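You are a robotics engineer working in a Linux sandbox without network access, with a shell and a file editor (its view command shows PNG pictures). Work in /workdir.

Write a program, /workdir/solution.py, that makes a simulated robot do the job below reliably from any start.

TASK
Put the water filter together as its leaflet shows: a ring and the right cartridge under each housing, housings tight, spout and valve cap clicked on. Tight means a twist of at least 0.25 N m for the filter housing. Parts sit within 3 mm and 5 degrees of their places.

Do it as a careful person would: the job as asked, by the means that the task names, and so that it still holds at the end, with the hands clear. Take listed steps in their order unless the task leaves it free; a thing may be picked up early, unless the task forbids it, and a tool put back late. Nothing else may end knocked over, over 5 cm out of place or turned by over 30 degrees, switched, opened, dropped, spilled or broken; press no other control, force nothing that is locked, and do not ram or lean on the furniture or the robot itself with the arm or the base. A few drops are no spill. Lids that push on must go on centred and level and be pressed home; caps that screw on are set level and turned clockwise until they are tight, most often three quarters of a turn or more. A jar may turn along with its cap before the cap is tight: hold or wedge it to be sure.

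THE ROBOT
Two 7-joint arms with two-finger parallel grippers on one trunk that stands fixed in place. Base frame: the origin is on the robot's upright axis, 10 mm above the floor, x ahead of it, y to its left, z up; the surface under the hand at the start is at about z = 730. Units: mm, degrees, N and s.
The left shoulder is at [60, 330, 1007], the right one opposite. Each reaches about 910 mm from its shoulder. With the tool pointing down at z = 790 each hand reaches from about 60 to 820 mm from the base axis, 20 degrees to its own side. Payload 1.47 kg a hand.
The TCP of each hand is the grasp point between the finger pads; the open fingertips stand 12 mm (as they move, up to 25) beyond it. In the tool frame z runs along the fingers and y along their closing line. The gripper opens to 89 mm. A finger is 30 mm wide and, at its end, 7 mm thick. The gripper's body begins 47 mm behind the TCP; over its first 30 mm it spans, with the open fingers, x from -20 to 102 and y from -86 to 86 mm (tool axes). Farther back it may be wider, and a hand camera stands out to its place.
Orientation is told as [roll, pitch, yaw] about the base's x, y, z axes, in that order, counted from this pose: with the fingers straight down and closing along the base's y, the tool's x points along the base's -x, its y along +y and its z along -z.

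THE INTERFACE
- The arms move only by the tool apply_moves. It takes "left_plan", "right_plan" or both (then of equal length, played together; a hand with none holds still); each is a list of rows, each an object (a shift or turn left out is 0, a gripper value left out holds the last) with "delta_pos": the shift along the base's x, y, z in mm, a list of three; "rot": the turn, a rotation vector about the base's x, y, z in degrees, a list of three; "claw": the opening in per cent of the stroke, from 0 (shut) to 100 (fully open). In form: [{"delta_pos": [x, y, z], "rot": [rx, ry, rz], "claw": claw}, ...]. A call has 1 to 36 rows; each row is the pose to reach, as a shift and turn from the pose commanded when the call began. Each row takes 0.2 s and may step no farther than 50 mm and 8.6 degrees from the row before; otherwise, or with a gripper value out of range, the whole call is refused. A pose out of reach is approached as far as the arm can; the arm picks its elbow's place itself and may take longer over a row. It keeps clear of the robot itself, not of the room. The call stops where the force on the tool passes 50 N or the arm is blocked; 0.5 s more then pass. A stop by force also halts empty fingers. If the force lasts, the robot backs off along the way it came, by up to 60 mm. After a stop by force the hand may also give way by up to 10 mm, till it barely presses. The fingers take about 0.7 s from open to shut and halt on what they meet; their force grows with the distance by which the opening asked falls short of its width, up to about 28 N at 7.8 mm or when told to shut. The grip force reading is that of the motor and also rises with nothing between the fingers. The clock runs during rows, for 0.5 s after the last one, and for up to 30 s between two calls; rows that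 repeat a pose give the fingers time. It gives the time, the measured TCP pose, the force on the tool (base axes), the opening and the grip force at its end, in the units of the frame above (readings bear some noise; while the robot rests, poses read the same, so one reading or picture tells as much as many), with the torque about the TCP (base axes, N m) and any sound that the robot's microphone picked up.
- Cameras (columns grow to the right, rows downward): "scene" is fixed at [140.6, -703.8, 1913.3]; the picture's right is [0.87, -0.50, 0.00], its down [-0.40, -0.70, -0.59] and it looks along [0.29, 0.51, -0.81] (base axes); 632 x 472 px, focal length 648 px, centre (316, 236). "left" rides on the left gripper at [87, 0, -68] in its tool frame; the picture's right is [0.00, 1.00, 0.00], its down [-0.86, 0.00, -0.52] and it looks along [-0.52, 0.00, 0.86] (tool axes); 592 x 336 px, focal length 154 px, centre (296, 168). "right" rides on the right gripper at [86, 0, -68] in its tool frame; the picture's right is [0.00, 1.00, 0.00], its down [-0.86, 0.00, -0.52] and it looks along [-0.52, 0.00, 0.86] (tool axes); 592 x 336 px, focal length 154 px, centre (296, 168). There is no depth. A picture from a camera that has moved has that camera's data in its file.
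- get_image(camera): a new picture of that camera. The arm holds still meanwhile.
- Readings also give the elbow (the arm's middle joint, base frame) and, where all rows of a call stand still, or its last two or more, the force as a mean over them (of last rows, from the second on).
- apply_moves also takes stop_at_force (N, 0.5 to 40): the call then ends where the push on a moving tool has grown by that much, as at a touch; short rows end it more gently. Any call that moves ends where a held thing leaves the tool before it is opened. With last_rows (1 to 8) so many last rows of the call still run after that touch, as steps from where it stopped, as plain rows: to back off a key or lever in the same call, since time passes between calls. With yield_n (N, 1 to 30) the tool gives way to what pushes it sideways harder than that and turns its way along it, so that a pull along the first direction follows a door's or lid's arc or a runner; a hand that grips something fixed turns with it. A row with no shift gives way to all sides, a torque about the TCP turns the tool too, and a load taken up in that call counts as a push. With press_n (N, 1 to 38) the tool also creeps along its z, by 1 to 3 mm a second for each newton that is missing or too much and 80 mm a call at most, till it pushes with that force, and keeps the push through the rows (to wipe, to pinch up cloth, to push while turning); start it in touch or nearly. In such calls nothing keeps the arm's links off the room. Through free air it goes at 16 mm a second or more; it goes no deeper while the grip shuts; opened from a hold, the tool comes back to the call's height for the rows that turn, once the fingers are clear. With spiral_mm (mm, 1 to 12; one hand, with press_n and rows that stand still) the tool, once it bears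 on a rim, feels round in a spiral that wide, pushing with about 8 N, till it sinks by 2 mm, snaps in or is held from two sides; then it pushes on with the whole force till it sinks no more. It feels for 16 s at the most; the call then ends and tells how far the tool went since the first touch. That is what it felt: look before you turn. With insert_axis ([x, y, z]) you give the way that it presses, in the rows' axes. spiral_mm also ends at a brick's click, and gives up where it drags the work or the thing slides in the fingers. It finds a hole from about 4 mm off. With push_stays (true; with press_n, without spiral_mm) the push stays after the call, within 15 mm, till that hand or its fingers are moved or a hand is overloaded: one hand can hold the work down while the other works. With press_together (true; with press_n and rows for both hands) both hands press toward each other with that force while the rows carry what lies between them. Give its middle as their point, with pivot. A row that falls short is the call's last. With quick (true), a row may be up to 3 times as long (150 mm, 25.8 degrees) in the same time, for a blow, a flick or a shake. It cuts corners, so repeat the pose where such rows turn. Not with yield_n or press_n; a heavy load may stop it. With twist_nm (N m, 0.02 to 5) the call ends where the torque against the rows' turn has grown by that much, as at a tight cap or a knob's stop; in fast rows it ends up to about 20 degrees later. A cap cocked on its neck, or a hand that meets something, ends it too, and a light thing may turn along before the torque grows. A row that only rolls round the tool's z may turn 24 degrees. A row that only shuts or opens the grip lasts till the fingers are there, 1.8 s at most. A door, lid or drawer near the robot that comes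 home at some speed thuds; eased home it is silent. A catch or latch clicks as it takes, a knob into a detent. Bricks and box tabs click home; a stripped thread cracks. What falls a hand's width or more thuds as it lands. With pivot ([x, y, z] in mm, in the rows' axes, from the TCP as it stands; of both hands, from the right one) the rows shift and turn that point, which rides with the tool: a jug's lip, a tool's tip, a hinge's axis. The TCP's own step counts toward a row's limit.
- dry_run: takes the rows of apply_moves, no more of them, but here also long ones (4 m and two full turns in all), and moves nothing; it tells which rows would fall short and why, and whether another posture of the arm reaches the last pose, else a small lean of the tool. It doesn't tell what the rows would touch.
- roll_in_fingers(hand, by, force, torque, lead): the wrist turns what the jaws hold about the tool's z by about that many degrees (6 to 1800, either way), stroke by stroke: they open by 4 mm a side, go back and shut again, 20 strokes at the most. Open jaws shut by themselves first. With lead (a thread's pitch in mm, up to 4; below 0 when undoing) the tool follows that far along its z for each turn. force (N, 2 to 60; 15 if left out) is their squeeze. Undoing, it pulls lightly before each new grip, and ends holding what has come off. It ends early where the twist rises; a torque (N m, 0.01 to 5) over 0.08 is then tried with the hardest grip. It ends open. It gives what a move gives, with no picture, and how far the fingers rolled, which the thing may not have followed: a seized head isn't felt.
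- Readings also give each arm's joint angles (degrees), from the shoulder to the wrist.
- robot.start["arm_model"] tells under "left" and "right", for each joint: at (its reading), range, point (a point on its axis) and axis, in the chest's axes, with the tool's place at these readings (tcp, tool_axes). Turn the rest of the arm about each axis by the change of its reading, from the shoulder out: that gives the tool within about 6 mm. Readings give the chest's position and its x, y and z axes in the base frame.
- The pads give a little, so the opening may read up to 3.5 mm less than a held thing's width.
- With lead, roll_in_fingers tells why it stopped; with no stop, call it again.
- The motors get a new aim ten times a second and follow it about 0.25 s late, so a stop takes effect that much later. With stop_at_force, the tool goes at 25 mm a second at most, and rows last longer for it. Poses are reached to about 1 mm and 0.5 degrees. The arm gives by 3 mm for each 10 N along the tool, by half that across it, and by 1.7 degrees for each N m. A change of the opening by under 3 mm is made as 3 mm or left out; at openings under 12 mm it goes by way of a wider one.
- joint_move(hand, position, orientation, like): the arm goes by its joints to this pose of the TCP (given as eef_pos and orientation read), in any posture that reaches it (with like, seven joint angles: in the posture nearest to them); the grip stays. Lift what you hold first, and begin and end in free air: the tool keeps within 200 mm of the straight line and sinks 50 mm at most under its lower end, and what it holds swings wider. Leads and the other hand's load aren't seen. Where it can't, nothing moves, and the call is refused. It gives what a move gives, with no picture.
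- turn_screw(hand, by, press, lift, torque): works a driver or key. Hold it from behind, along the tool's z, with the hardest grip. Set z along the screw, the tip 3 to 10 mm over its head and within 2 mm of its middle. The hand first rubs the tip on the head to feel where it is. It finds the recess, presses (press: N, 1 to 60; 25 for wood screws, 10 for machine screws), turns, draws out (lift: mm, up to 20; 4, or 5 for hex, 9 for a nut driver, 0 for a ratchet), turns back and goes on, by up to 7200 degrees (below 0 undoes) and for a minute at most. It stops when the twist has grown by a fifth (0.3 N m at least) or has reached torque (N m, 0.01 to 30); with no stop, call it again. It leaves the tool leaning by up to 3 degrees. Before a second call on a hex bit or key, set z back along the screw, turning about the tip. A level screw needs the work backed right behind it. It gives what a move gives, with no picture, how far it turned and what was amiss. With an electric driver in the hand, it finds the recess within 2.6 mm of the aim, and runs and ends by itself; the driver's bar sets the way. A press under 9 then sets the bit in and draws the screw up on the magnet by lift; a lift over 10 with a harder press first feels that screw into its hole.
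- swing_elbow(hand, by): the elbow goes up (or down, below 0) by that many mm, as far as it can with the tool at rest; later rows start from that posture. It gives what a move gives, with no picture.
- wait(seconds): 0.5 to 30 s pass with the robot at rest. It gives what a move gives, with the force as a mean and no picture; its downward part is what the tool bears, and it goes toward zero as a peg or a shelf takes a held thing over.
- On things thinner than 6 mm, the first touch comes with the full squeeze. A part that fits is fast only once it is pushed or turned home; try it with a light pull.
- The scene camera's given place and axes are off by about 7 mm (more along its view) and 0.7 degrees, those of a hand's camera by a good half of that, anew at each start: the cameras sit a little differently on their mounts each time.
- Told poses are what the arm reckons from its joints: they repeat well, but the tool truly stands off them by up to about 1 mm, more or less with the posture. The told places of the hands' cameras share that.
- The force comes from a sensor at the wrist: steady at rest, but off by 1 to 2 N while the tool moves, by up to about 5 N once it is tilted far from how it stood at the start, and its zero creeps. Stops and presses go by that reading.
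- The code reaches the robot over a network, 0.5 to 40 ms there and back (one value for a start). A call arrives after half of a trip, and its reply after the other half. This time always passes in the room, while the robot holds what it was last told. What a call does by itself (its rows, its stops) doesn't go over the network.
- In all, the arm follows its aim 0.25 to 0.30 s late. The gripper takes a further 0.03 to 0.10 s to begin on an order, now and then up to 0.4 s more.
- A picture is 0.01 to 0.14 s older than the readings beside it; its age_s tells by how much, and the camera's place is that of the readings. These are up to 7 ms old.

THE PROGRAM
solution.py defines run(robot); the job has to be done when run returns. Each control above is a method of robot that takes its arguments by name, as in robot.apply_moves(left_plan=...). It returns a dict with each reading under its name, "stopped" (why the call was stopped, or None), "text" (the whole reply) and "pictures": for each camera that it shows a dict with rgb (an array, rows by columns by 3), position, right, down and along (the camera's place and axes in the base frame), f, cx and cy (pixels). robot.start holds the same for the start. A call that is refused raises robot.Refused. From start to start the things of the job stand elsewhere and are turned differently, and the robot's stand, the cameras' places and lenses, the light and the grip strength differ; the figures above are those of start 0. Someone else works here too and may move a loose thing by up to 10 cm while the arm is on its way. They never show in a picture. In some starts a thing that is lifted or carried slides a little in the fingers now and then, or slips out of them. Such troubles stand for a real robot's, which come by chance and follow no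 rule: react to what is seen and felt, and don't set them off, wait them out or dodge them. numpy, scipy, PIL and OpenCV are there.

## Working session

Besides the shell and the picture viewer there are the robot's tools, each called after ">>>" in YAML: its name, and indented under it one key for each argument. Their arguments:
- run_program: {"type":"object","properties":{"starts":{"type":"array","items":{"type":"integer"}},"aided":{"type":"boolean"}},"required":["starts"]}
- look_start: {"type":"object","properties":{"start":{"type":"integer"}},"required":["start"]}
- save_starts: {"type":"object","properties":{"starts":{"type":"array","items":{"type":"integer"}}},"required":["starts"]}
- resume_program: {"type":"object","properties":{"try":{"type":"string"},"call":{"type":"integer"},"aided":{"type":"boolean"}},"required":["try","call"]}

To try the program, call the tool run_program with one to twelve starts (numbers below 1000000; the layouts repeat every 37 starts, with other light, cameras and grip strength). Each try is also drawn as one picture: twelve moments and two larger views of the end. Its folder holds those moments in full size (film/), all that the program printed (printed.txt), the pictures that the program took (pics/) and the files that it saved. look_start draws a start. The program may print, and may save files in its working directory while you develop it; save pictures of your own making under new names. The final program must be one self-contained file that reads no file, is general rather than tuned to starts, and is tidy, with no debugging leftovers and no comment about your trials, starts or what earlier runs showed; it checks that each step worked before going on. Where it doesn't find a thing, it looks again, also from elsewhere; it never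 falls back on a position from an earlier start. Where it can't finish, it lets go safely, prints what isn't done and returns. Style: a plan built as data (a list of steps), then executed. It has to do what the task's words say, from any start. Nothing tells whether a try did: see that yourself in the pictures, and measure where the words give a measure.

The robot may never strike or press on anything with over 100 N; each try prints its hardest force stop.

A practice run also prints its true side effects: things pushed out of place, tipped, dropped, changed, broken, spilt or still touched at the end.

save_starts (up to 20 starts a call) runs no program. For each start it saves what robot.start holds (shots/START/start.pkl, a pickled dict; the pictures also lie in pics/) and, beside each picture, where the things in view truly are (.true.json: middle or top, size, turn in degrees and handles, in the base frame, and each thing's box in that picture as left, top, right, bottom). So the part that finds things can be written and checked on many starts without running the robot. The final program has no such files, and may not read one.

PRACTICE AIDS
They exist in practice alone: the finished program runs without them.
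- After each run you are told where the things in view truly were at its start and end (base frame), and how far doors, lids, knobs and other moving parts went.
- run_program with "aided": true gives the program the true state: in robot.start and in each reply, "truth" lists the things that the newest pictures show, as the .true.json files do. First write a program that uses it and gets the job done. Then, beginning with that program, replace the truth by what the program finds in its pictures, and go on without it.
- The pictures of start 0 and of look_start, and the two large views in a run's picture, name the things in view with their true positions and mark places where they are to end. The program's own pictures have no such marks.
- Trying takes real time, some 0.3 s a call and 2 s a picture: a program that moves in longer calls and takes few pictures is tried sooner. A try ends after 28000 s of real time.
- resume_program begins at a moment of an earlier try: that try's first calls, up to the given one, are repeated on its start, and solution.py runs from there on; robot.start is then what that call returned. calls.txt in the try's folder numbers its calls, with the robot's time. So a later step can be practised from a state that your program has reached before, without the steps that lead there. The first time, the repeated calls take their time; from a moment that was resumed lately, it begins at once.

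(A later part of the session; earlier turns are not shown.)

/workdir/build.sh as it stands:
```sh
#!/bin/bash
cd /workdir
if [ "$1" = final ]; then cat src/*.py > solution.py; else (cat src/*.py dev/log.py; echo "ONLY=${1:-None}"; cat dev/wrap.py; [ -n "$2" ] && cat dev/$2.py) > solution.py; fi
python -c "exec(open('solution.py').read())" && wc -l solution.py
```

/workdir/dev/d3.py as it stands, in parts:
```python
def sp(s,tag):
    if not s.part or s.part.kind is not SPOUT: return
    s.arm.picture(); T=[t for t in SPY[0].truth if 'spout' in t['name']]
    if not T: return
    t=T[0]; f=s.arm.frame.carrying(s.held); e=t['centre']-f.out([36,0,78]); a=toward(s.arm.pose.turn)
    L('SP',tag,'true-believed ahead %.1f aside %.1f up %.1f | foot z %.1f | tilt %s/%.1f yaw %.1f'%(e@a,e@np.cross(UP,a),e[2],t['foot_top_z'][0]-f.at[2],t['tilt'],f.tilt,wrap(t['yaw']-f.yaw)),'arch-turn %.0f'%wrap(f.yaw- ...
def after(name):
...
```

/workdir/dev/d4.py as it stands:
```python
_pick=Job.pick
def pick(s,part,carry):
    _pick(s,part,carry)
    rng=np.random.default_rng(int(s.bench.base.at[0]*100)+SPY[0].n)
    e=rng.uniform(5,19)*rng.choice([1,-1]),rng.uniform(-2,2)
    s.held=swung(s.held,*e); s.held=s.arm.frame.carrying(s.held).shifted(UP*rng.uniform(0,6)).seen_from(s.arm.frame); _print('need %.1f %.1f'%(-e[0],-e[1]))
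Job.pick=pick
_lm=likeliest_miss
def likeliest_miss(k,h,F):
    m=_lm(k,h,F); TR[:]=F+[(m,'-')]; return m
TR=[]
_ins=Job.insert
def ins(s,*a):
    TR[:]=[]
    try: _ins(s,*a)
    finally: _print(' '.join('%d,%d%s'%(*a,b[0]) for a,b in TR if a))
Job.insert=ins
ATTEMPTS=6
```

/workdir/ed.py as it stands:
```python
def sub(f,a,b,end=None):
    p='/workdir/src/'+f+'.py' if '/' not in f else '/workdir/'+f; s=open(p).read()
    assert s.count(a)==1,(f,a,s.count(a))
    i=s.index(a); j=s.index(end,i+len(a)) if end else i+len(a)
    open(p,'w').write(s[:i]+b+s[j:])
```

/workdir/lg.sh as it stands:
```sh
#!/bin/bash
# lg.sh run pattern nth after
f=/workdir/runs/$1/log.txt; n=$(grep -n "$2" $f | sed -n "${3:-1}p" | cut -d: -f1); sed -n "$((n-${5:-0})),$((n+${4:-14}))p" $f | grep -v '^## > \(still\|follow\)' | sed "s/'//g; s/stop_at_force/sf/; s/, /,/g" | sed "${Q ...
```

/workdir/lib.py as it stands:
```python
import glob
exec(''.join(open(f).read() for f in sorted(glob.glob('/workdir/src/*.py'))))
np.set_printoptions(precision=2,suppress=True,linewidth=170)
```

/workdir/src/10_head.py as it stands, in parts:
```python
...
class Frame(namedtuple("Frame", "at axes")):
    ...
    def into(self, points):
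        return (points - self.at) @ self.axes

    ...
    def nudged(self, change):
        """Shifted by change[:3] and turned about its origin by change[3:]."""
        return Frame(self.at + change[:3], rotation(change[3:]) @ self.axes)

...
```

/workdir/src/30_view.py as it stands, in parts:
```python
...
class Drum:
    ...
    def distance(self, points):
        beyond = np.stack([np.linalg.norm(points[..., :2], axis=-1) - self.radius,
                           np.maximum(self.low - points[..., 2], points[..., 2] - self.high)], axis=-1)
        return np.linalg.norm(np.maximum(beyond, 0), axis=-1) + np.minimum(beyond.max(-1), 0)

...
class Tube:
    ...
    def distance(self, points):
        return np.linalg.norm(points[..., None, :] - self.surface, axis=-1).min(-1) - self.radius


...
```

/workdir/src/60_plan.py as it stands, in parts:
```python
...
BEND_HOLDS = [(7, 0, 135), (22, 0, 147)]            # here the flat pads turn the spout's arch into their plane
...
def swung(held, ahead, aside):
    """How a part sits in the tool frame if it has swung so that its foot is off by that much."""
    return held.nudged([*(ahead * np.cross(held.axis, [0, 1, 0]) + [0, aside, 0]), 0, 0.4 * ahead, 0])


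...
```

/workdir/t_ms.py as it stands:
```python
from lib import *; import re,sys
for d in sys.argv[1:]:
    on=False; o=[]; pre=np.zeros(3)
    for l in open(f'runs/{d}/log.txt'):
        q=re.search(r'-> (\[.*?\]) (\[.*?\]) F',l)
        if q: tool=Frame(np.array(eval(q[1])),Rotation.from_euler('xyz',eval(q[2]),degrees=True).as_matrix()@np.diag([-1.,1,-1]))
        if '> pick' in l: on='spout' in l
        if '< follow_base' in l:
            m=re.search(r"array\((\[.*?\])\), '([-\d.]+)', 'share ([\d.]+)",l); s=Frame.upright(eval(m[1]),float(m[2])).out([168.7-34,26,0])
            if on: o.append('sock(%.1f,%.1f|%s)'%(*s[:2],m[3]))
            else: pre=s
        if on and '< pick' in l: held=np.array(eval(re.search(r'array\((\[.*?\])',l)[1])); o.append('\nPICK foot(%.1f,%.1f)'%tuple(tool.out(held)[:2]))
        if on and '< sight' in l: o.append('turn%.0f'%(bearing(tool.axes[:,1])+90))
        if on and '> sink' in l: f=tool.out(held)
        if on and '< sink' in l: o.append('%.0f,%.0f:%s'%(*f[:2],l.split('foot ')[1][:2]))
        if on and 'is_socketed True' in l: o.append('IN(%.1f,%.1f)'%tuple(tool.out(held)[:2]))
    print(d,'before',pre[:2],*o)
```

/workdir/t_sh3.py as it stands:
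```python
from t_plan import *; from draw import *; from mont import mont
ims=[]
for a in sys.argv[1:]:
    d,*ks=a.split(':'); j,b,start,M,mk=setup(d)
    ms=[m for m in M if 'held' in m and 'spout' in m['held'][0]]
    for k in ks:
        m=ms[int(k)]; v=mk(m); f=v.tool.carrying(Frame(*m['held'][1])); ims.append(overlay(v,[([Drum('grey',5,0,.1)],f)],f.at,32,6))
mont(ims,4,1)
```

View /workdir/v/a.png

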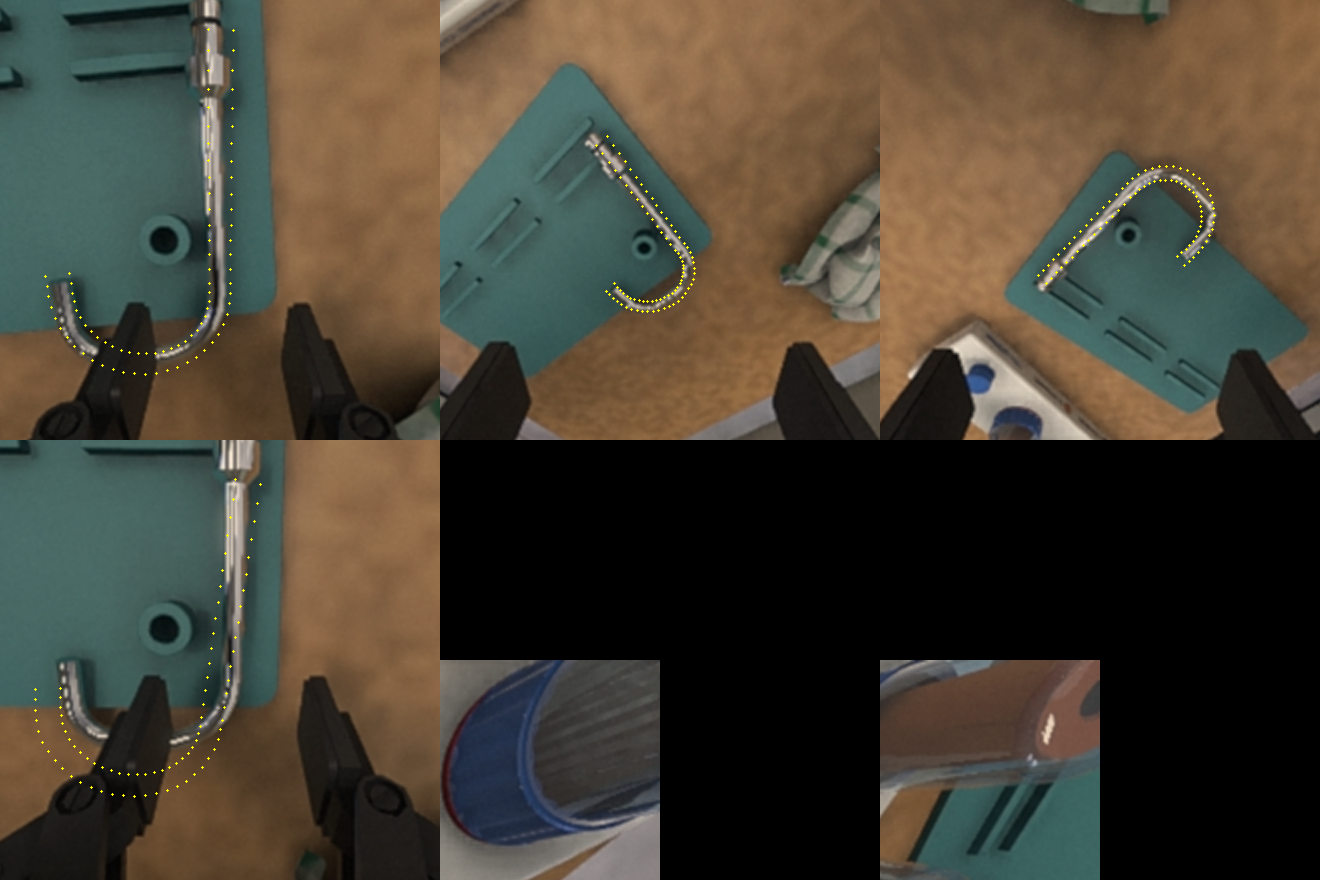

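```bash
cd /workdir && export OMP_NUM_THREADS=1; python t_ms.py 031_start117 | tail -1 | cut -c1-900; n=$(grep -c '> pick spout' runs/031_start117/log.txt); W=170 ./lg.sh 031_start117 '> pick spout' $n 26 0; python t_sh3.py 031_start117:-4:-3:-2:-1
```

```text
PICK foot(637.2,-72.1) turn71 sock(724.1,-262.6|1.02) 724,-263:54 turn71 sock(724.1,-262.4|0.95) 725,-263:49 723,-267:49 726,-259:49 722,-270:33 727,-254:48 725,-257:49 730,-256:48 723,-254:48 727,-251:48 726,-252:48 729,-254:48 722,-258:33 728,-259:33 732,-244:46 733,-245:46 730,-256:33 731,-241:46 727,-242:46 734,-240:45 723,-244:39 turn120
## > pick spout [599.3  -1.6 740. ] ease 12.6 right lean -30/58 roll 60/120 goal [ 724.  -262.8  768.3]
412 t1015 r 15  -> [567.4,47.8,800.1] [-0.1,-30.3,-56.8] F[-0.2,0.3,0.6] Tz-0.01 g49.6/0.1 
413 pic right #95
## < still_there (True,0.67,)
414 t1017 r 2  -> [566.8,38.4,786.1] [-0.2,-29.8,-57.2] F[0.1,0.3,0.6] Tz-0.03 g23.7/0.1 
415 t1019 r 7 {sf: 4.0} -> [573.7,28.1,762.7] [0.1,-29.9,-57.5] F[-1.6,0.3,3.4] Tz-0.02 g23.7/1.2 
416 t1020 r 1  -> [574.5,27.2,762.6] [0.1,-29.8,-57.4] F[-1.4,0.6,3.7] Tz-0.03 g9.9/27.6 
417 t1021 r 7 {sf: 7.0} -> [574.1,26.5,789.0] [0.2,-29.9,-57.5] F[-0.1,0.1,-0.4] Tz-0.02 g9.9/27.7 
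## < pick (([-89.7,  0. , 78.8]),([ 49.6, -0. ,-28.6]))
## > insert 
418 t1027 r 23  -> [716.7,-285.3,1028.0] [0.1,59.9,-108.8] F[0.0,-0.1,0.1] Tz0.02 g9.9/27.4 
419 t1028 swing r 0 {by: 23.893080945571228} -> [716.4,-284.6,1028.7] [0.2,59.9,-108.7] F[0.0,-0.2,-0.2] Tz0.0 g9.9/28.3 
420 t1030 r 5  -> [716.5,-284.9,937.5] [-0.3,59.8,-109.4] F[-0.2,-0.1,0.5] Tz-0.02 g9.9/27.4 
## > sight_load None
421 pic right #96
## < sight_load (([-89.7,  0. , 78.8]),([ 49.6, -0. ,-28.6]),,)
## < follow_base (([ 595. ,-216.2, 761.3]),-30.7,share 1.02,[])
422 t1032 r 7 {sf: 4.0} -> [716.5,-284.9,909.3] [0.4,60.2,-108.8] F[0.2,-0.4,0.2] Tz0.02 g9.9/28.2 
423 t1033 r 1 {sf: 4.0} -> [716.7,-284.8,905.6] [-0.2,59.9,-109.3] F[-0.2,-0.6,-0.8] Tz0.01 g9.9/27.7 
## > sink 
424 t1034 r 9 {sf: 4.0} -> [717.0,-284.4,904.4] [-0.2,59.8,-109.3] F[-0.1,0.0,0.8] Tz-0.02 g9.9/27.5 ["STOP 3 (right hand): force
425 t1035 r 2  -> [716.8,-284.7,904.3] [0.0,60.0,-109.2] F[-0.6,-0.4,3.7] Tz0.01 g9.9/27.7 
426 t1036 r 2  -> [717.5,-284.4,904.3] [0.1,60.1,-109.1] F[-0.6,-0.1,6.6] Tz0.01 g9.9/28.3 
427 t1037 r 2  -> [716.8,-284.1,904.2] [0.3,60.0,-109.0] F[0.4,0.1,3.3] Tz-0.03 g9.9/28.0 
428 t1038 r 2  -> [716.4,-284.5,904.5] [0.2,60.1,-109.0] F[0.9,0.5,3.1] Tz0.0 g9.9/28.1 
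```

```bash
cd /workdir && W=330 ./lg.sh 031_start120 '> screw' 3 34 6
```

```text
## > sink 
208 t530 r 19 {sf: 4.0} -> [628.2,-196.6,848.1] [0.2,0.0,-165.1] F[-0.3,0.2,-0.3] Tz-0.01 g53.2/28.9 ["STOP 19 (right hand): force
## < sink (None,foot 42.3)
## < insert foot 42.3
209 t531 r 1  -> [627.6,-198.1,847.9] [0.2,0.0,-165.1] F[-0.2,0.0,-0.9] Tz-0.01 g62.3/0.0 
210 t533 r 6  -> [627.4,-198.1,906.0] [0.1,0.4,-165.1] F[-0.1,0.3,-1.1] Tz-0.02 g62.3/0.1 
## > screw 
211 t534 r 4  -> [628.4,-197.3,915.3] [-0.2,0.0,-164.6] F[-0.1,0.0,-0.7] Tz-0.01 g66.5/0.0 
212 pic right #44
## < follow_base (([ 577.3,-192.6, 760.2]),-5.7,share 1.00,[])
213 t535 r 2  -> [628.0,-197.2,901.1] [0.2,0.0,-165.0] F[-0.1,0.2,-0.9] Tz-0.01 g66.5/0.1 
214 t538 r 10 {sf: 5.0} -> [628.2,-197.8,856.1] [-0.3,-0.1,-165.0] F[-0.1,0.2,-0.8] Tz-0.01 g66.5/0.1 
215 t606 roll_ r 0 {by: 1080,force: 40,torque: 0.42,lead: 3} -> [627.9,-196.0,853.7] [0.3,-0.1,-13.2] F[-0.2,0.0,-1.0] Tz-0.03 g66.5/0.0 [fingers rolled: 568.0,strokes: 9]
216 t607 r 6  -> [628.2,-196.0,911.5] [-0.2,-0.3,-13.2] F[-0.3,0.2,-1.1] Tz-0.02 g66.5/0.0 
## PRINT housing 3 screwed tight: the housing is not tight yet
217 t609 r 6  -> [627.8,-196.1,951.1] [-0.2,-0.3,-13.2] F[-0.1,-0.1,-1.3] Tz-0.01 g66.5/0.1 
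## > screw 
218 t610 r 25  -> [627.9,-195.7,951.1] [0.0,-0.4,-20.4] F[-0.4,-0.1,-0.9] Tz-0.01 g66.5/0.0 [right hand out of reach,approached as far as the arm can: row 3 (row 3: joint 7 at its end (1 is at the shoulder); short by 0.0 mm and 7.0 degrees)]
219 t611 r 22  -> [628.0,-196.0,951.4] [0.1,-0.2,-20.5] F[-0.2,-0.6,-0.9] Tz-0.02 g66.5/0.0 [right hand out of reach,approached as far as the arm can: row 1 (row 1: joint 7 at its end (1 is at the shoulder); short by 2.0 mm and 7.0 degrees)]
## PRINT housing 3 screwed tight: the right arm fell short
220 t612 r 6  -> [627.2,-194.7,966.0] [-0.4,0.0,-20.0] F[-0.3,-0.1,-1.0] Tz-0.01 g66.5/0.1 [right hand out of reach,approached as far as the arm can: row 3 (row 3: joint 7 at its end (1 is at the shoulder); short by 9.0 mm and 0.0 degrees)]
221 t613 r 4  -> [626.1,-195.1,990.7] [0.0,-0.2,-19.4] F[-0.4,0.1,-0.6] Tz-0.01 g66.5/0.1 [right hand out of reach,approached as far as the arm can: row 1 (row 1: joint 7 at its end (1 is at the shoulder); short by 13.0 mm and 0.0 degrees)]
222 t618 joint r 0  -> [369.6,-440.4,1036.7] [-0.4,25.1,179.9] F[0.3,0.5,-1.0] Tz-0.05 g66.5/0.0 
## > screw 
223 t622 r 17  -> [628.4,-197.2,915.4] [0.3,-0.3,165.1] F[-0.4,-0.3,-0.7] Tz-0.01 g66.5/0.0 
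224 pic right #45
## < follow_base (([ 576.7,-192.1, 760.2]),-5.6,share 0.80,[])
225 t623 r 2  -> [627.9,-197.4,901.5] [0.0,0.1,165.0] F[-0.3,0.1,-0.8] Tz-0.02 g66.5/0.0 
226 t626 r 11 {sf: 5.0} -> [627.0,-197.1,855.8] [0.0,0.1,165.1] F[-0.2,-0.2,-1.1] Tz-0.01 g66.5/0.1 
227 t652 roll_ r 0 {by: 1080,force: 40,torque: 0.42,lead: 3} -> [628.4,-196.0,854.7] [0.1,-0.3,-122.4] F[0.0,0.2,-1.0] Tz-0.01 g66.8/0.1 [fingers rolled: 145.0,strokes: 4,stopped: the twist at the wrist rose to the torque asked for]
228 t654 r 6  -> [628.3,-196.2,911.6] [0.1,-0.2,-122.4] F[-0.1,0.1,-1.1] Tz-0.01 g66.8/0.0 
## > touch_top 
229 t658 r 15  -> [627.8,-197.0,915.0] [-0.1,-0.4,159.6] F[-0.3,0.0,-1.2] Tz-0.01 g39.5/0.1 
230 pic right #46
## < follow_base (([ 577. ,-192. , 760.2]),-5.9,share 0.96,[])
231 t659 r 2  -> [627.5,-196.5,907.7] [-0.1,0.3,159.1] F[-0.1,-0.3,-1.1] Tz-0.01 g0.0/22.7 
232 t662 r 14 {sf: 4.0} -> [628.0,-197.2,888.9] [0.0,0.2,159.3] F[-0.2,0.4,-0.7] Tz-0.01 g0.0/21.9 ["STOP 13 (right hand): force
## < touch_top 0.3757063365266049
```

View /workdir/v/a.png

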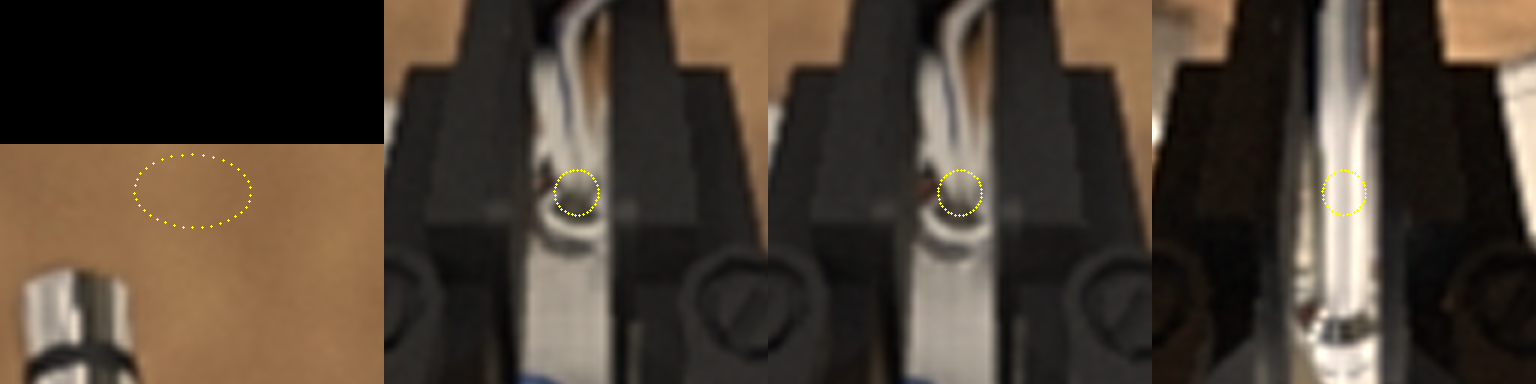

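```bash
cd /workdir && cat dev/d1.py; cat > e1.py <<'E'
from ed import sub
sub('70_job','grip.at[2] + 3.5 and','grip.at[2] + 6 and')
sub('40_parts','(116, 100, 84)','(116, 100, 84, 62)')
sub('60_plan','''            holds, ranks = (holds + BEND_HOLDS, (8, 7, 8, 0, 11)) if turn % 180 == 0 else (holds[1:], (8, 8))
''','''            holds, ranks = (holds[:3] + BEND_HOLDS, (8, 7, 8, 0, 11)) if turn % 180 == 0 else (holds[1:3], (8, 8))
''')
sub('60_plan','def swung(held, ahead, aside):','''def swung(held, ahead, aside):
    """How a part sits in the tool frame if its foot is off by that much; one in the very fingertips hangs plumb."""
    across = np.cross(held.axis, [0, 1, 0])
    swing = 0.4 * ahead if abs(held.at @ across) < 18 else 0.0
    return held.nudged([*(ahead * across + [0, aside, 0]), 0, swing, 0])


''','def likeliest_miss(')
E
python e1.py
```

```text
# experiment: let go of parts on the way, once for each step in DROPS
_tv=Job.travel; RND=[None]; CUR=[None]; DONE=set()
_do=Job.do
def do(s,step):
    CUR[0]=step; return _do(s,step)
Job.do=do
def tv(s,goal,gap=None):
    if RND[0] is None: RND[0]=np.random.default_rng(int(abs(s.link.robot.start['pictures']['left']['rgb'].sum())))
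    if s.part and s.part.kind in DROP and s.part.kind is CUR[0].kind and CUR[0] not in DONE:
        DONE.add(CUR[0]); a=s.arm
        path=path_to(s.bench,a,goal,a.gap,s.part,(s.part.kind,s.held)); rows=a.rows_to(path+[goal],42,7.5)[:36]
        n=min(len(rows)-1,RND[0].integers(2,9)); rows=rows[:n+1]; rows[n-1]['claw']=min(100,(max(a.gap+5,13))/.888)
        L('DROP',s.part.kind.name,n); a.play(rows); a.set_gap(0); raise Trouble('dropped on purpose')
    return _tv(s,goal,gap)
Job.travel=tv
_p2=print
def print(*a):
    if 'on purpose' not in a[0]: _p2(*a)
DROP=[COTTON,CERAMIC,HOUSING]
```

```bash
cd /workdir && cat > e1.py <<'E'
from ed import sub
sub('60_plan','def swung(held, ahead, aside):','''def swung(kind, held, ahead, aside):
    """How a part sits in the tool frame if its foot is off by that much; one in the very fingertips hangs plumb."""
    swing = 0.4 * ahead if kind.distance(held.into(np.zeros(3))) < 12 else 0.0
    return held.nudged([*(ahead * np.cross(held.axis, [0, 1, 0]) + [0, aside, 0]), 0, swing, 0])


''','def likeliest_miss(')
sub('70_job','swung(held, *miss)','swung(step.kind, held, *miss)')
E
python e1.py; (sed 's/^DROP=.*/DROP=[SPOUT]/' dev/d1.py; grep -v '^ATTEMPTS' dev/d3.py | sed '/^_bd=/,/^Arm.bear_down/d') > dev/d5.py; sed -i 's/swung(s.held/swung(SPOUT,s.held/' dev/d4.py; ./build.sh "[10]" d5
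```

```text
2214 solution.py
```

>>> run_program:
  starts: [117,111,112,113,114,115,118,119]
  aided: true

```text
start 117: the program ran to its end; ended at 327 s after 210 calls; force stops 0; side effects: none; picture: runs/032_start117/film.png
truly, at the start (base frame, mm): filter base middle [596.0, -218.0, 762.0], turned -30.0 degrees; cotton cartridge middle [692.0, 105.0, 788.0], turned -100.0 degrees; carbon cartridge middle [776.0, 70.0, 788.0], turned -144.0 degrees; ceramic cartridge middle [582.0, 103.0, 788.0], turned 9.0 degrees; sealing ring middle [474.0, -372.0, 752.0], turned -105.0 degrees; sealing ring middle [561.0, -395.0, 752.0], turned -105.0 degrees; sealing ring middle [647.0, -418.0, 752.0], turned -105.0 degrees; filter housing middle [617.0, 204.0, 790.0], turned -100.0 degrees; filter housing middle [706.0, 189.0, 790.0], turned -100.0 degrees; filter housing middle [795.0, 174.0, 790.0], turned -100.0 degrees; swan-neck spout middle [590.0, -491.0, 820.0], turned 165.0 degrees; valve cap middle [393.0, -369.0, 744.0], turned -161.0 degrees; seal board middle [550.0, -434.0, 748.0], turned -105.0 degrees
truly, at the end (base frame, mm): filter base middle [596.0, -218.0, 762.0], turned -30.0 degrees; cotton cartridge middle [692.0, 105.0, 788.0], turned -100.0 degrees; carbon cartridge middle [776.0, 70.0, 788.0], turned -144.0 degrees; ceramic cartridge middle [582.0, 103.0, 788.0], turned 9.0 degrees; sealing ring middle [474.0, -372.0, 752.0], turned -105.0 degrees; sealing ring middle [561.0, -395.0, 752.0], turned -105.0 degrees; sealing ring middle [647.0, -418.0, 752.0], turned -105.0 degrees; filter housing middle [617.0, 204.0, 790.0], turned -100.0 degrees; filter housing middle [706.0, 189.0, 790.0], turned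 -100.0 degrees; filter housing middle [795.0, 174.0, 790.0], turned -100.0 degrees; swan-neck spout middle [757.0, -280.0, 844.0], turned -30.0 degrees; valve cap middle [393.0, -369.0, 744.0], turned -161.0 degrees; seal board middle [550.0, -433.0, 748.0], turned -105.0 degrees

start 111: the program ran to its end; ended at 309 s after 180 calls; force stops 0; side effects: none; picture: runs/032_start111/film.png
truly, at the start (base frame, mm): filter base middle [576.0, -68.0, 769.0], turned 127.0 degrees; cotton cartridge middle [577.0, 177.0, 795.0], turned -26.0 degrees; carbon cartridge middle [675.0, 202.0, 795.0], turned -84.0 degrees; ceramic cartridge middle [406.0, 158.0, 787.0], turned 123.0 degrees; sealing ring middle [559.0, -335.0, 759.0], turned -86.0 degrees; sealing ring middle [649.0, -329.0, 759.0], turned -86.0 degrees; sealing ring middle [739.0, -323.0, 759.0], turned -86.0 degrees; filter housing middle [422.0, 258.0, 773.0], turned -174.0 degrees; filter housing middle [596.0, 273.0, 776.0], turned 91.0 degrees; filter housing middle [681.0, 279.0, 776.0], turned -157.0 degrees; swan-neck spout middle [707.0, -411.0, 826.0], turned -176.0 degrees; valve cap middle [474.0, -385.0, 750.0], turned -154.0 degrees; cartridge board middle [581.0, 238.0, 745.0], turned -84.0 degrees; seal board middle [652.0, -369.0, 755.0], turned -86.0 degrees
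truly, at the end (base frame, mm): filter base middle [576.0, -68.0, 769.0], turned 127.0 degrees; cotton cartridge middle [577.0, 177.0, 795.0], turned -26.0 degrees; carbon cartridge middle [675.0, 202.0, 795.0], turned -84.0 degrees; ceramic cartridge middle [406.0, 158.0, 787.0], turned 123.0 degrees; sealing ring middle [559.0, -335.0, 759.0], turned -86.0 degrees; sealing ring middle [648.0, -329.0, 759.0], turned -86.0 degrees; sealing ring middle [738.0, -323.0, 759.0], turned -86.0 degrees; filter housing middle [422.0, 258.0, 773.0], turned -174.0 degrees; filter housing middle [596.0, 273.0, 776.0], turned 91.0 degrees; filter housing middle [681.0, 279.0, 776.0], turned -157.0 degrees; swan-neck spout middle [453.0, 53.0, 851.0], turned 127.0 degrees; valve cap middle [474.0, -385.0, 750.0], turned -154.0 degrees; peg middle [639.0, 558.0, 782.0], turned -85.0 degrees; thumb nut middle [654.0, 505.0, 756.0], turned -85.0 degrees; seal board middle [651.0, -369.0, 755.0], turned -86.0 degrees; cartridge board middle [581.0, 238.0, 745.0], turned -84.0 degrees

start 112: the program ran to its end; ended at 253 s after 150 calls; force stops 0; side effects: none; picture: runs/032_start112/film.png
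truly, at the start (base frame, mm): filter base middle [564.0, 41.0, 773.0], turned -97.0 degrees; cotton cartridge middle [546.0, 292.0, 799.0], turned -86.0 degrees; carbon cartridge middle [636.0, 298.0, 799.0], turned -86.0 degrees; ceramic cartridge middle [361.0, 379.0, 791.0], turned 36.0 degrees; sealing ring middle [499.0, -234.0, 763.0], turned -100.0 degrees; sealing ring middle [588.0, -250.0, 763.0], turned -100.0 degrees; sealing ring middle [676.0, -266.0, 763.0], turned -100.0 degrees; filter housing middle [450.0, 370.0, 801.0], turned -86.0 degrees; filter housing middle [540.0, 376.0, 801.0], turned -86.0 degrees; filter housing middle [630.0, 383.0, 801.0], turned -86.0 degrees; swan-neck spout middle [625.0, -343.0, 831.0], turned 170.0 degrees; valve cap middle [494.0, -296.0, 763.0], turned 73.0 degrees; seal board middle [581.0, -290.0, 759.0], turned -100.0 degrees; cartridge board middle [543.0, 337.0, 749.0], turned -86.0 degrees
truly, at the end (base frame, mm): filter base middle [564.0, 41.0, 773.0], turned -97.0 degrees; cotton cartridge middle [546.0, 292.0, 799.0], turned -86.0 degrees; carbon cartridge middle [636.0, 298.0, 799.0], turned -86.0 degrees; ceramic cartridge middle [361.0, 379.0, 791.0], turned 36.0 degrees; sealing ring middle [500.0, -235.0, 763.0], turned -100.0 degrees; sealing ring middle [589.0, -250.0, 763.0], turned -101.0 degrees; sealing ring middle [677.0, -267.0, 763.0], turned -100.0 degrees; filter housing middle [450.0, 370.0, 801.0], turned -86.0 degrees; filter housing middle [540.0, 376.0, 801.0], turned -86.0 degrees; filter housing middle [630.0, 383.0, 801.0], turned -86.0 degrees; swan-neck spout middle [568.0, -131.0, 856.0], turned -97.0 degrees; valve cap middle [491.0, -295.0, 763.0], turned 75.0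 degrees; cartridge board middle [543.0, 337.0, 749.0], turned -86.0 degrees; seal board middle [581.0, -290.0, 759.0], turned -100.0 degrees; peg middle [626.0, 653.0, 786.0], turned -86.0 degrees; thumb nut middle [640.0, 600.0, 761.0], turned -86.0 degrees

start 113: the program ran to its end; ended at 274 s after 181 calls; force stops 0; side effects: none; picture: runs/032_start113/film.png
truly, at the start (base frame, mm): filter base middle [546.0, -143.0, 776.0], turned 30.0 degrees; cotton cartridge middle [606.0, 115.0, 802.0], turned 102.0 degrees; carbon cartridge middle [685.0, 74.0, 802.0], turned 72.0 degrees; ceramic cartridge middle [415.0, 141.0, 794.0], turned 20.0 degrees; sealing ring middle [467.0, -432.0, 766.0], turned -95.0 degrees; sealing ring middle [556.0, -440.0, 766.0], turned -95.0 degrees; sealing ring middle [646.0, -448.0, 766.0], turned -95.0 degrees; filter housing middle [508.0, 189.0, 804.0], turned -95.0 degrees; filter housing middle [598.0, 181.0, 804.0], turned -95.0 degrees; filter housing middle [688.0, 173.0, 804.0], turned -95.0 degrees; swan-neck spout middle [601.0, -529.0, 834.0], turned 175.0 degrees; valve cap middle [365.0, -491.0, 757.0], turned -129.0 degrees; seal board middle [553.0, -480.0, 762.0], turned -95.0 degrees
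truly, at the end (base frame, mm): filter base middle [546.0, -143.0, 776.0], turned 30.0 degrees; cotton cartridge middle [606.0, 115.0, 802.0], turned 102.0 degrees; carbon cartridge middle [685.0, 74.0, 802.0], turned 72.0 degrees; ceramic cartridge middle [415.0, 141.0, 794.0], turned 20.0 degrees; sealing ring middle [464.0, -431.0, 766.0], turned -95.0 degrees; sealing ring middle [554.0, -439.0, 766.0], turned -95.0 degrees; sealing ring middle [643.0, -448.0, 766.0], turned -95.0 degrees; filter housing middle [508.0, 189.0, 804.0], turned -95.0 degrees; filter housing middle [598.0, 181.0, 804.0], turned -95.0 degrees; filter housing middle [688.0, 173.0, 804.0], turned -95.0 degrees; swan-neck spout middle [680.0, -36.0, 858.0], turned 30.0 degrees; valve cap middle [365.0, -491.0, 757.0], turned -129.0 degrees; seal board middle [550.0, -479.0, 762.0], turned -95.0 degrees; peg middle [728.0, 440.0, 789.0], turned -95.0 degrees

start 114: the program ran to its end; ended at 379 s after 229 calls; force stops 0; side effects: none; picture: runs/032_start114/film.png
truly, at the start (base frame, mm): filter base middle [509.0, -60.0, 758.0], turned -102.0 degrees; cotton cartridge middle [511.0, 186.0, 784.0], turned -95.0 degrees; carbon cartridge middle [578.0, 184.0, 784.0], turned 178.0 degrees; ceramic cartridge middle [451.0, 209.0, 784.0], turned -10.0 degrees; sealing ring middle [383.0, -320.0, 748.0], turned -97.0 degrees; sealing ring middle [472.0, -331.0, 748.0], turned -97.0 degrees; sealing ring middle [561.0, -343.0, 748.0], turned -97.0 degrees; filter housing middle [429.0, 278.0, 786.0], turned -95.0 degrees; filter housing middle [519.0, 270.0, 786.0], turned -95.0 degrees; filter housing middle [608.0, 262.0, 786.0], turned -95.0 degrees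; swan-neck spout middle [514.0, -422.0, 816.0], turned 173.0 degrees; valve cap middle [292.0, -451.0, 740.0], turned -109.0 degrees; cartridge board middle [515.0, 230.0, 734.0], turned -95.0 degrees; seal board middle [467.0, -371.0, 744.0], turned -97.0 degrees
truly, at the end (base frame, mm): filter base middle [509.0, -60.0, 758.0], turned -102.0 degrees; cotton cartridge middle [511.0, 186.0, 784.0], turned -95.0 degrees; carbon cartridge middle [578.0, 184.0, 784.0], turned 178.0 degrees; ceramic cartridge middle [451.0, 209.0, 784.0], turned -10.0 degrees; sealing ring middle [378.0, -325.0, 748.0], turned -100.0 degrees; sealing ring middle [467.0, -343.0, 748.0], turned -100.0 degrees; sealing ring middle [554.0, -361.0, 748.0], turned -100.0 degrees; filter housing middle [429.0, 278.0, 786.0], turned -95.0 degrees; filter housing middle [519.0, 270.0, 786.0], turned -95.0 degrees; filter housing middle [608.0, 262.0, 786.0], turned -95.0 degrees; swan-neck spout middle [501.0, -232.0, 840.0], turned -101.0 degrees; valve cap middle [292.0, -451.0, 740.0], turned -109.0 degrees; seal board middle [461.0, -372.0, 744.0], turned -100.0 degrees; peg middle [647.0, 530.0, 771.0], turned -95.0 degrees; cartridge board middle [515.0, 230.0, 734.0], turned -95.0 degrees; thumb nut middle [652.0, 475.0, 746.0], turned -95.0 degrees
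spout clicked on: the fingers met something over the spout
spout clicked on: the fingers met something over the spout

start 115: the program ran to its end; ended at 547 s after 261 calls; force stops 0; side effects: none; picture: runs/032_start115/film.png
truly, at the start (base frame, mm): filter base middle [598.0, 171.0, 763.0], turned -136.0 degrees; cotton cartridge middle [554.0, 384.0, 789.0], turned 83.0 degrees; carbon cartridge middle [668.0, 383.0, 789.0], turned -139.0 degrees; ceramic cartridge middle [483.0, 336.0, 789.0], turned -113.0 degrees; sealing ring middle [600.0, -173.0, 753.0], turned -78.0 degrees; sealing ring middle [688.0, -154.0, 753.0], turned -78.0 degrees; sealing ring middle [776.0, -135.0, 753.0], turned -78.0 degrees; filter housing middle [450.0, 437.0, 769.0], turned 149.0 degrees; filter housing middle [577.0, 457.0, 791.0], turned -80.0 degrees; filter housing middle [666.0, 473.0, 791.0], turned -80.0 degrees; swan-neck spout middle [758.0, -226.0, 821.0], turned -168.0 degrees; valve cap middle [576.0, -273.0, 753.0], turned -168.0 degrees; cartridge board middle [584.0, 418.0, 739.0], turned -80.0 degrees; seal board middle [697.0, -193.0, 749.0], turned -78.0 degrees
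truly, at the end (base frame, mm): filter base middle [598.0, 171.0, 763.0], turned -136.0 degrees; cotton cartridge middle [554.0, 384.0, 789.0], turned 83.0 degrees; carbon cartridge middle [668.0, 383.0, 789.0], turned -139.0 degrees; ceramic cartridge middle [483.0, 336.0, 789.0], turned -113.0 degrees; sealing ring middle [586.0, -171.0, 752.0], turned -57.0 degrees; sealing ring middle [684.0, -146.0, 753.0], turned -72.0 degrees; sealing ring middle [776.0, -135.0, 753.0], turned -78.0 degrees; filter housing middle [450.0, 437.0, 769.0], turned 149.0 degrees; filter housing middle [577.0, 457.0, 791.0], turned -80.0 degrees; filter housing middle [666.0, 473.0, 791.0], turned -80.0 degrees; swan-neck spout middle [493.0, 35.0, 845.0], turned -136.0 degrees; valve cap middle [576.0, -272.0, 753.0], turned -168.0 degrees; cartridge board middle [584.0, 418.0, 739.0], turned -80.0 degrees
spout clicked on: the spout is not where it was
spout clicked on: the spout is not where it was
spout clicked on: the spout is not where it was

start 118: the program ran to its end; ended at 296 s after 187 calls; force stops 0; side effects: none; picture: runs/032_start118/film.png
truly, at the start (base frame, mm): filter base middle [515.0, -155.0, 761.0], turned -35.0 degrees; cotton cartridge middle [575.0, 145.0, 787.0], turned 7.0 degrees; carbon cartridge middle [682.0, 130.0, 787.0], turned -94.0 degrees; ceramic cartridge middle [409.0, 168.0, 779.0], turned 118.0 degrees; sealing ring middle [467.0, -405.0, 751.0], turned -96.0 degrees; sealing ring middle [556.0, -415.0, 751.0], turned -96.0 degrees; sealing ring middle [646.0, -424.0, 751.0], turned -96.0 degrees; filter housing middle [507.0, 226.0, 789.0], turned -94.0 degrees; filter housing middle [597.0, 221.0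, 789.0], turned -94.0 degrees; filter housing middle [687.0, 215.0, 789.0], turned -94.0 degrees; swan-neck spout middle [600.0, -505.0, 818.0], turned 174.0 degrees; valve cap middle [431.0, -492.0, 750.0], turned 66.0 degrees; cartridge board middle [595.0, 181.0, 737.0], turned -94.0 degrees; seal board middle [552.0, -454.0, 747.0], turned -96.0 degrees
truly, at the end (base frame, mm): filter base middle [515.0, -155.0, 761.0], turned -35.0 degrees; cotton cartridge middle [575.0, 145.0, 787.0], turned 7.0 degrees; carbon cartridge middle [682.0, 130.0, 787.0], turned -94.0 degrees; ceramic cartridge middle [409.0, 168.0, 779.0], turned 118.0 degrees; sealing ring middle [467.0, -404.0, 751.0], turned -96.0 degrees; sealing ring middle [557.0, -414.0, 751.0], turned -96.0 degrees; sealing ring middle [647.0, -432.0, 751.0], turned -106.0 degrees; filter housing middle [507.0, 226.0, 789.0], turned -94.0 degrees; filter housing middle [597.0, 221.0, 789.0], turned -94.0 degrees; filter housing middle [687.0, 215.0, 789.0], turned -94.0 degrees; swan-neck spout middle [669.0, -232.0, 843.0], turned -35.0 degrees; valve cap middle [432.0, -492.0, 750.0], turned 66.0 degrees; seal board middle [553.0, -454.0, 747.0], turned -96.0 degrees; peg middle [700.0, 476.0, 774.0], turned -93.0 degrees; thumb nut middle [707.0, 421.0, 748.0], turned -93.0 degrees

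start 119: the program ran to its end; ended at 422 s after 246 calls; force stops 0; side effects: none; picture: runs/032_start119/film.png
truly, at the start (base frame, mm): filter base middle [593.0, -68.0, 774.0], turned 159.0 degrees; cotton cartridge middle [578.0, 192.0, 800.0], turned -87.0 degrees; carbon cartridge middle [646.0, 198.0, 800.0], turned 178.0 degrees; ceramic cartridge middle [502.0, 163.0, 800.0], turned 122.0 degrees; sealing ring middle [534.0, -327.0, 764.0], turned -86.0 degrees; sealing ring middle [623.0, -321.0, 764.0], turned -86.0 degrees; sealing ring middle [713.0, -315.0, 764.0], turned -86.0 degrees; filter housing middle [484.0, 272.0, 802.0], turned -87.0 degrees; filter housing middle [574.0, 277.0, 802.0], turned -87.0 degrees; filter housing middle [664.0, 282.0, 802.0], turned -87.0 degrees; swan-neck spout middle [681.0, -402.0, 832.0], turned -176.0 degrees; valve cap middle [523.0, -466.0, 760.0], turned -94.0 degrees; cartridge board middle [576.0, 237.0, 750.0], turned -87.0 degrees; seal board middle [626.0, -361.0, 760.0], turned -86.0 degrees
truly, at the end (base frame, mm): filter base middle [593.0, -68.0, 774.0], turned 159.0 degrees; cotton cartridge middle [578.0, 192.0, 800.0], turned -87.0 degrees; carbon cartridge middle [646.0, 198.0, 800.0], turned 178.0 degrees; ceramic cartridge middle [502.0, 163.0, 800.0], turned 122.0 degrees; sealing ring middle [521.0, -338.0, 762.0], turned -64.0 degrees; sealing ring middle [623.0, -318.0, 764.0], turned -85.0 degrees; sealing ring middle [709.0, -314.0, 764.0], turned -94.0 degrees; filter housing middle [484.0, 272.0, 802.0], turned -87.0 degrees; filter housing middle [574.0, 277.0, 802.0], turned -87.0 degrees; filter housing middle [664.0, 282.0, 802.0], turned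 -87.0 degrees; swan-neck spout middle [425.0, -32.0, 856.0], turned 160.0 degrees; valve cap middle [522.0, -466.0, 760.0], turned -93.0 degrees; seal board middle [625.0, -361.0, 760.0], turned -86.0 degrees; peg middle [673.0, 544.0, 787.0], turned -86.0 degrees; cartridge board middle [576.0, 237.0, 750.0], turned -87.0 degrees; thumb nut middle [686.0, 491.0, 761.0], turned -86.0 degrees
spout clicked on: the fingers missed the spout
```

```bash
cd /workdir && for s in 117 111 112 113 114 115 118 119; do echo == $s; grep -E "^## (SP|< sink)" runs/032_start$s/log.txt | grep -E "sink \(|hold \[ *-?[0-9.]+ +-?[12][0-9]\." | sed 's/## //; s/true-believed//; s/SP //; s/arch-turn//; s/sight_load/sl/; s/< sink (None, .foot/    ->/; s/  */ /g' | cut -c1-95 | grep -v "^pick" | head -9; done
```

```text
== 117
sl ahead 0.9 aside 0.7 up 2.2 | foot z -13.7 | tilt 60/58.5 yaw 0.2 -94 hold [-2.5 16.6 63.2]
sl ahead -2.1 aside 0.1 up -1.7 | foot z -2.7 | tilt 2/0.1 yaw -1.2 91 hold [ 0.6 26.2 83.7]
 -> 55.2')
sink ahead -2.2 aside -0.0 up -1.5 | foot z -2.4 | tilt 3/0.1 yaw -1.1 91 hold [ 0.6 26.2 83.7]
sl ahead -2.7 aside -0.4 up -1.6 | foot z -2.5 | tilt 3/0.3 yaw -1.1 91 hold [ 0.6 26.2 83.7]
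 -> 49.5')
sink ahead -3.3 aside -0.2 up 3.4 | foot z 3.3 | tilt 3/0.2 yaw -1.2 91 hold [ 0.6 26.2 89.1]
 -> 49.8')
 -> 49.4')
== 111
sl ahead -0.6 aside 1.4 up -14.2 | foot z -29.0 | tilt 89/97.8 yaw -2.2 93 hold [ 7.6 -18.2 110
sl ahead -1.3 aside -0.5 up -2.8 | foot z -2.9 | tilt 2/0.1 yaw 3.3 87 hold [ 1.3 -22.2 63.3]
 -> 55.4')
sink ahead -1.5 aside -0.3 up -1.9 | foot z -2.9 | tilt 2/0.2 yaw 3.2 87 hold [ 1.3 -22.2 63.3]
sl ahead -0.7 aside -0.4 up -2.2 | foot z -3.1 | tilt 2/0.3 yaw 3.1 87 hold [ 1.3 -22.2 63.3]
 -> 49.7')
sink ahead -1.3 aside -0.0 up 3.8 | foot z 2.7 | tilt 2/0.3 yaw 3.1 87 hold [ 1.3 -22.2 69.1]
 -> 33.4')
sink ahead 1.9 aside -0.4 up 4.1 | foot z 3.0 | tilt 1/0.3 yaw 3.2 87 hold [ 1.6 -26.2 69.1]
== 112
sl ahead -0.5 aside 0.9 up -2.5 | foot z -3.4 | tilt 1/0.2 yaw -5.1 -95 hold [-1.7 18.6 63. ]
 -> 37.6')
sink ahead -2.3 aside 1.5 up -2.1 | foot z -3.1 | tilt 1/0.2 yaw -8.0 -95 hold [-1.7 18.6 63. ]
 -> 35.6')
== 113
sl ahead 3.9 aside -0.3 up 0.6 | foot z -0.4 | tilt 2/0.5 yaw 0.3 90 hold [ 0.2 -22.1 61.8]
 -> 52.6')
sink ahead 3.2 aside 0.2 up 0.6 | foot z 0.4 | tilt 2/0.4 yaw 0.8 90 hold [ 0.2 -22.1 61.8]
sl ahead 3.3 aside -0.6 up 0.7 | foot z -0.1 | tilt 2/0.3 yaw 0.4 90 hold [ 0.2 -22.1 61.8]
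 -> 49.8')
sink ahead 3.3 aside 0.3 up 3.3 | foot z 3.2 | tilt 2/0.2 yaw 0.4 90 hold [ 0.2 -22. 64.5]
 -> 49.8')
sink ahead 7.3 aside -0.0 up 3.3 | foot z 3.2 | tilt 2/0.2 yaw 0.4 90 hold [ 0.2 -26. 64.5]
 -> 39.1')
== 114
sl ahead -1.7 aside -0.7 up 0.7 | foot z -11.7 | tilt 56/57.5 yaw -6.7 92 hold [ 1.2 20.1 61.3]
sl ahead 2.7 aside 0.2 up -0.5 | foot z -1.5 | tilt 2/0.1 yaw -1.6 -88 hold [ 0.8 23. 61.7]
 -> 54.2')
sink ahead 2.7 aside 0.7 up -0.3 | foot z -1.4 | tilt 2/0.2 yaw -1.6 -88 hold [ 0.8 23. 61.7]
sl ahead 2.1 aside 0.3 up -1.0 | foot z -2.0 | tilt 2/0.1 yaw -2.1 -88 hold [ 0.8 23. 61.7]
 -> 49.6')
sink ahead 2.3 aside 0.0 up 4.1 | foot z 3.3 | tilt 2/0.4 yaw -2.1 -88 hold [ 0.8 23.1 66.2]
 -> 49.9')
sink ahead 7.0 aside 0.1 up 4.0 | foot z 3.0 | tilt 2/0.1 yaw -2.0 -88 hold [ 1. 27.1 66.2]
== 115
sl ahead 0.4 aside -1.1 up 3.4 | foot z -8.0 | tilt 91/89.0 yaw -1.1 90 hold [ 6.5 21.4 97.3]
sl ahead 3.1 aside -0.6 up -0.6 | foot z -1.7 | tilt 0/0.2 yaw -5.3 96 hold [ 2.1 20.6 60. ]
 -> 36.2')
sink ahead 3.6 aside 0.2 up -0.9 | foot z -1.1 | tilt 0/0.3 yaw -5.2 96 hold [ 2.1 20.6 60. ]
 -> 35.0')
== 118
sl ahead 3.1 aside -0.5 up 1.0 | foot z -0.3 | tilt 2/0.5 yaw -1.1 89 hold [ 0.3 -22.9 100.4]
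 -> 52.0')
sink ahead 3.7 aside -0.4 up 1.3 | foot z 0.4 | tilt 3/0.2 yaw -1.1 89 hold [ 0.3 -22.9 100.4]
sl ahead 4.0 aside -0.2 up 1.7 | foot z 0.7 | tilt 2/0.3 yaw -1.1 89 hold [ 0.3 -22.9 100.4]
 -> 49.8')
sink ahead 4.3 aside -0.8 up 3.7 | foot z 2.6 | tilt 3/0.3 yaw -0.6 89 hold [ 0.3 -22.9 102.8]
 -> 49.6')
sink ahead 7.6 aside -0.9 up 3.8 | foot z 2.8 | tilt 4/0.3 yaw -1.1 89 hold [ 0.4 -26.9 102.8]
 -> 49.1')
== 119
sl ahead 2.6 aside 1.2 up 0.8 | foot z -4.8 | tilt 86/85.5 yaw -0.5 -90 hold [ 2.1 21.7 99.6]
sl ahead 3.1 aside 1.2 up -1.3 | foot z -2.2 | tilt 2/0.2 yaw -0.0 -89 hold [ 0.5 26. 99. ]
 -> 55.1')
sink ahead 3.6 aside 1.3 up -1.8 | foot z -1.9 | tilt 2/0.3 yaw -0.1 -89 hold [ 0.5 26. 99. ]
sl ahead 3.8 aside 0.8 up -1.6 | foot z -2.5 | tilt 2/0.2 yaw -0.6 -89 hold [ 0.5 26. 99. ]
 -> 49.8')
sink ahead 3.4 aside 0.8 up 4.2 | foot z 3.4 | tilt 3/0.3 yaw -0.6 -89 hold [ 0.5 26. 104.2]
 -> 50.1')
 -> 50.0')
```

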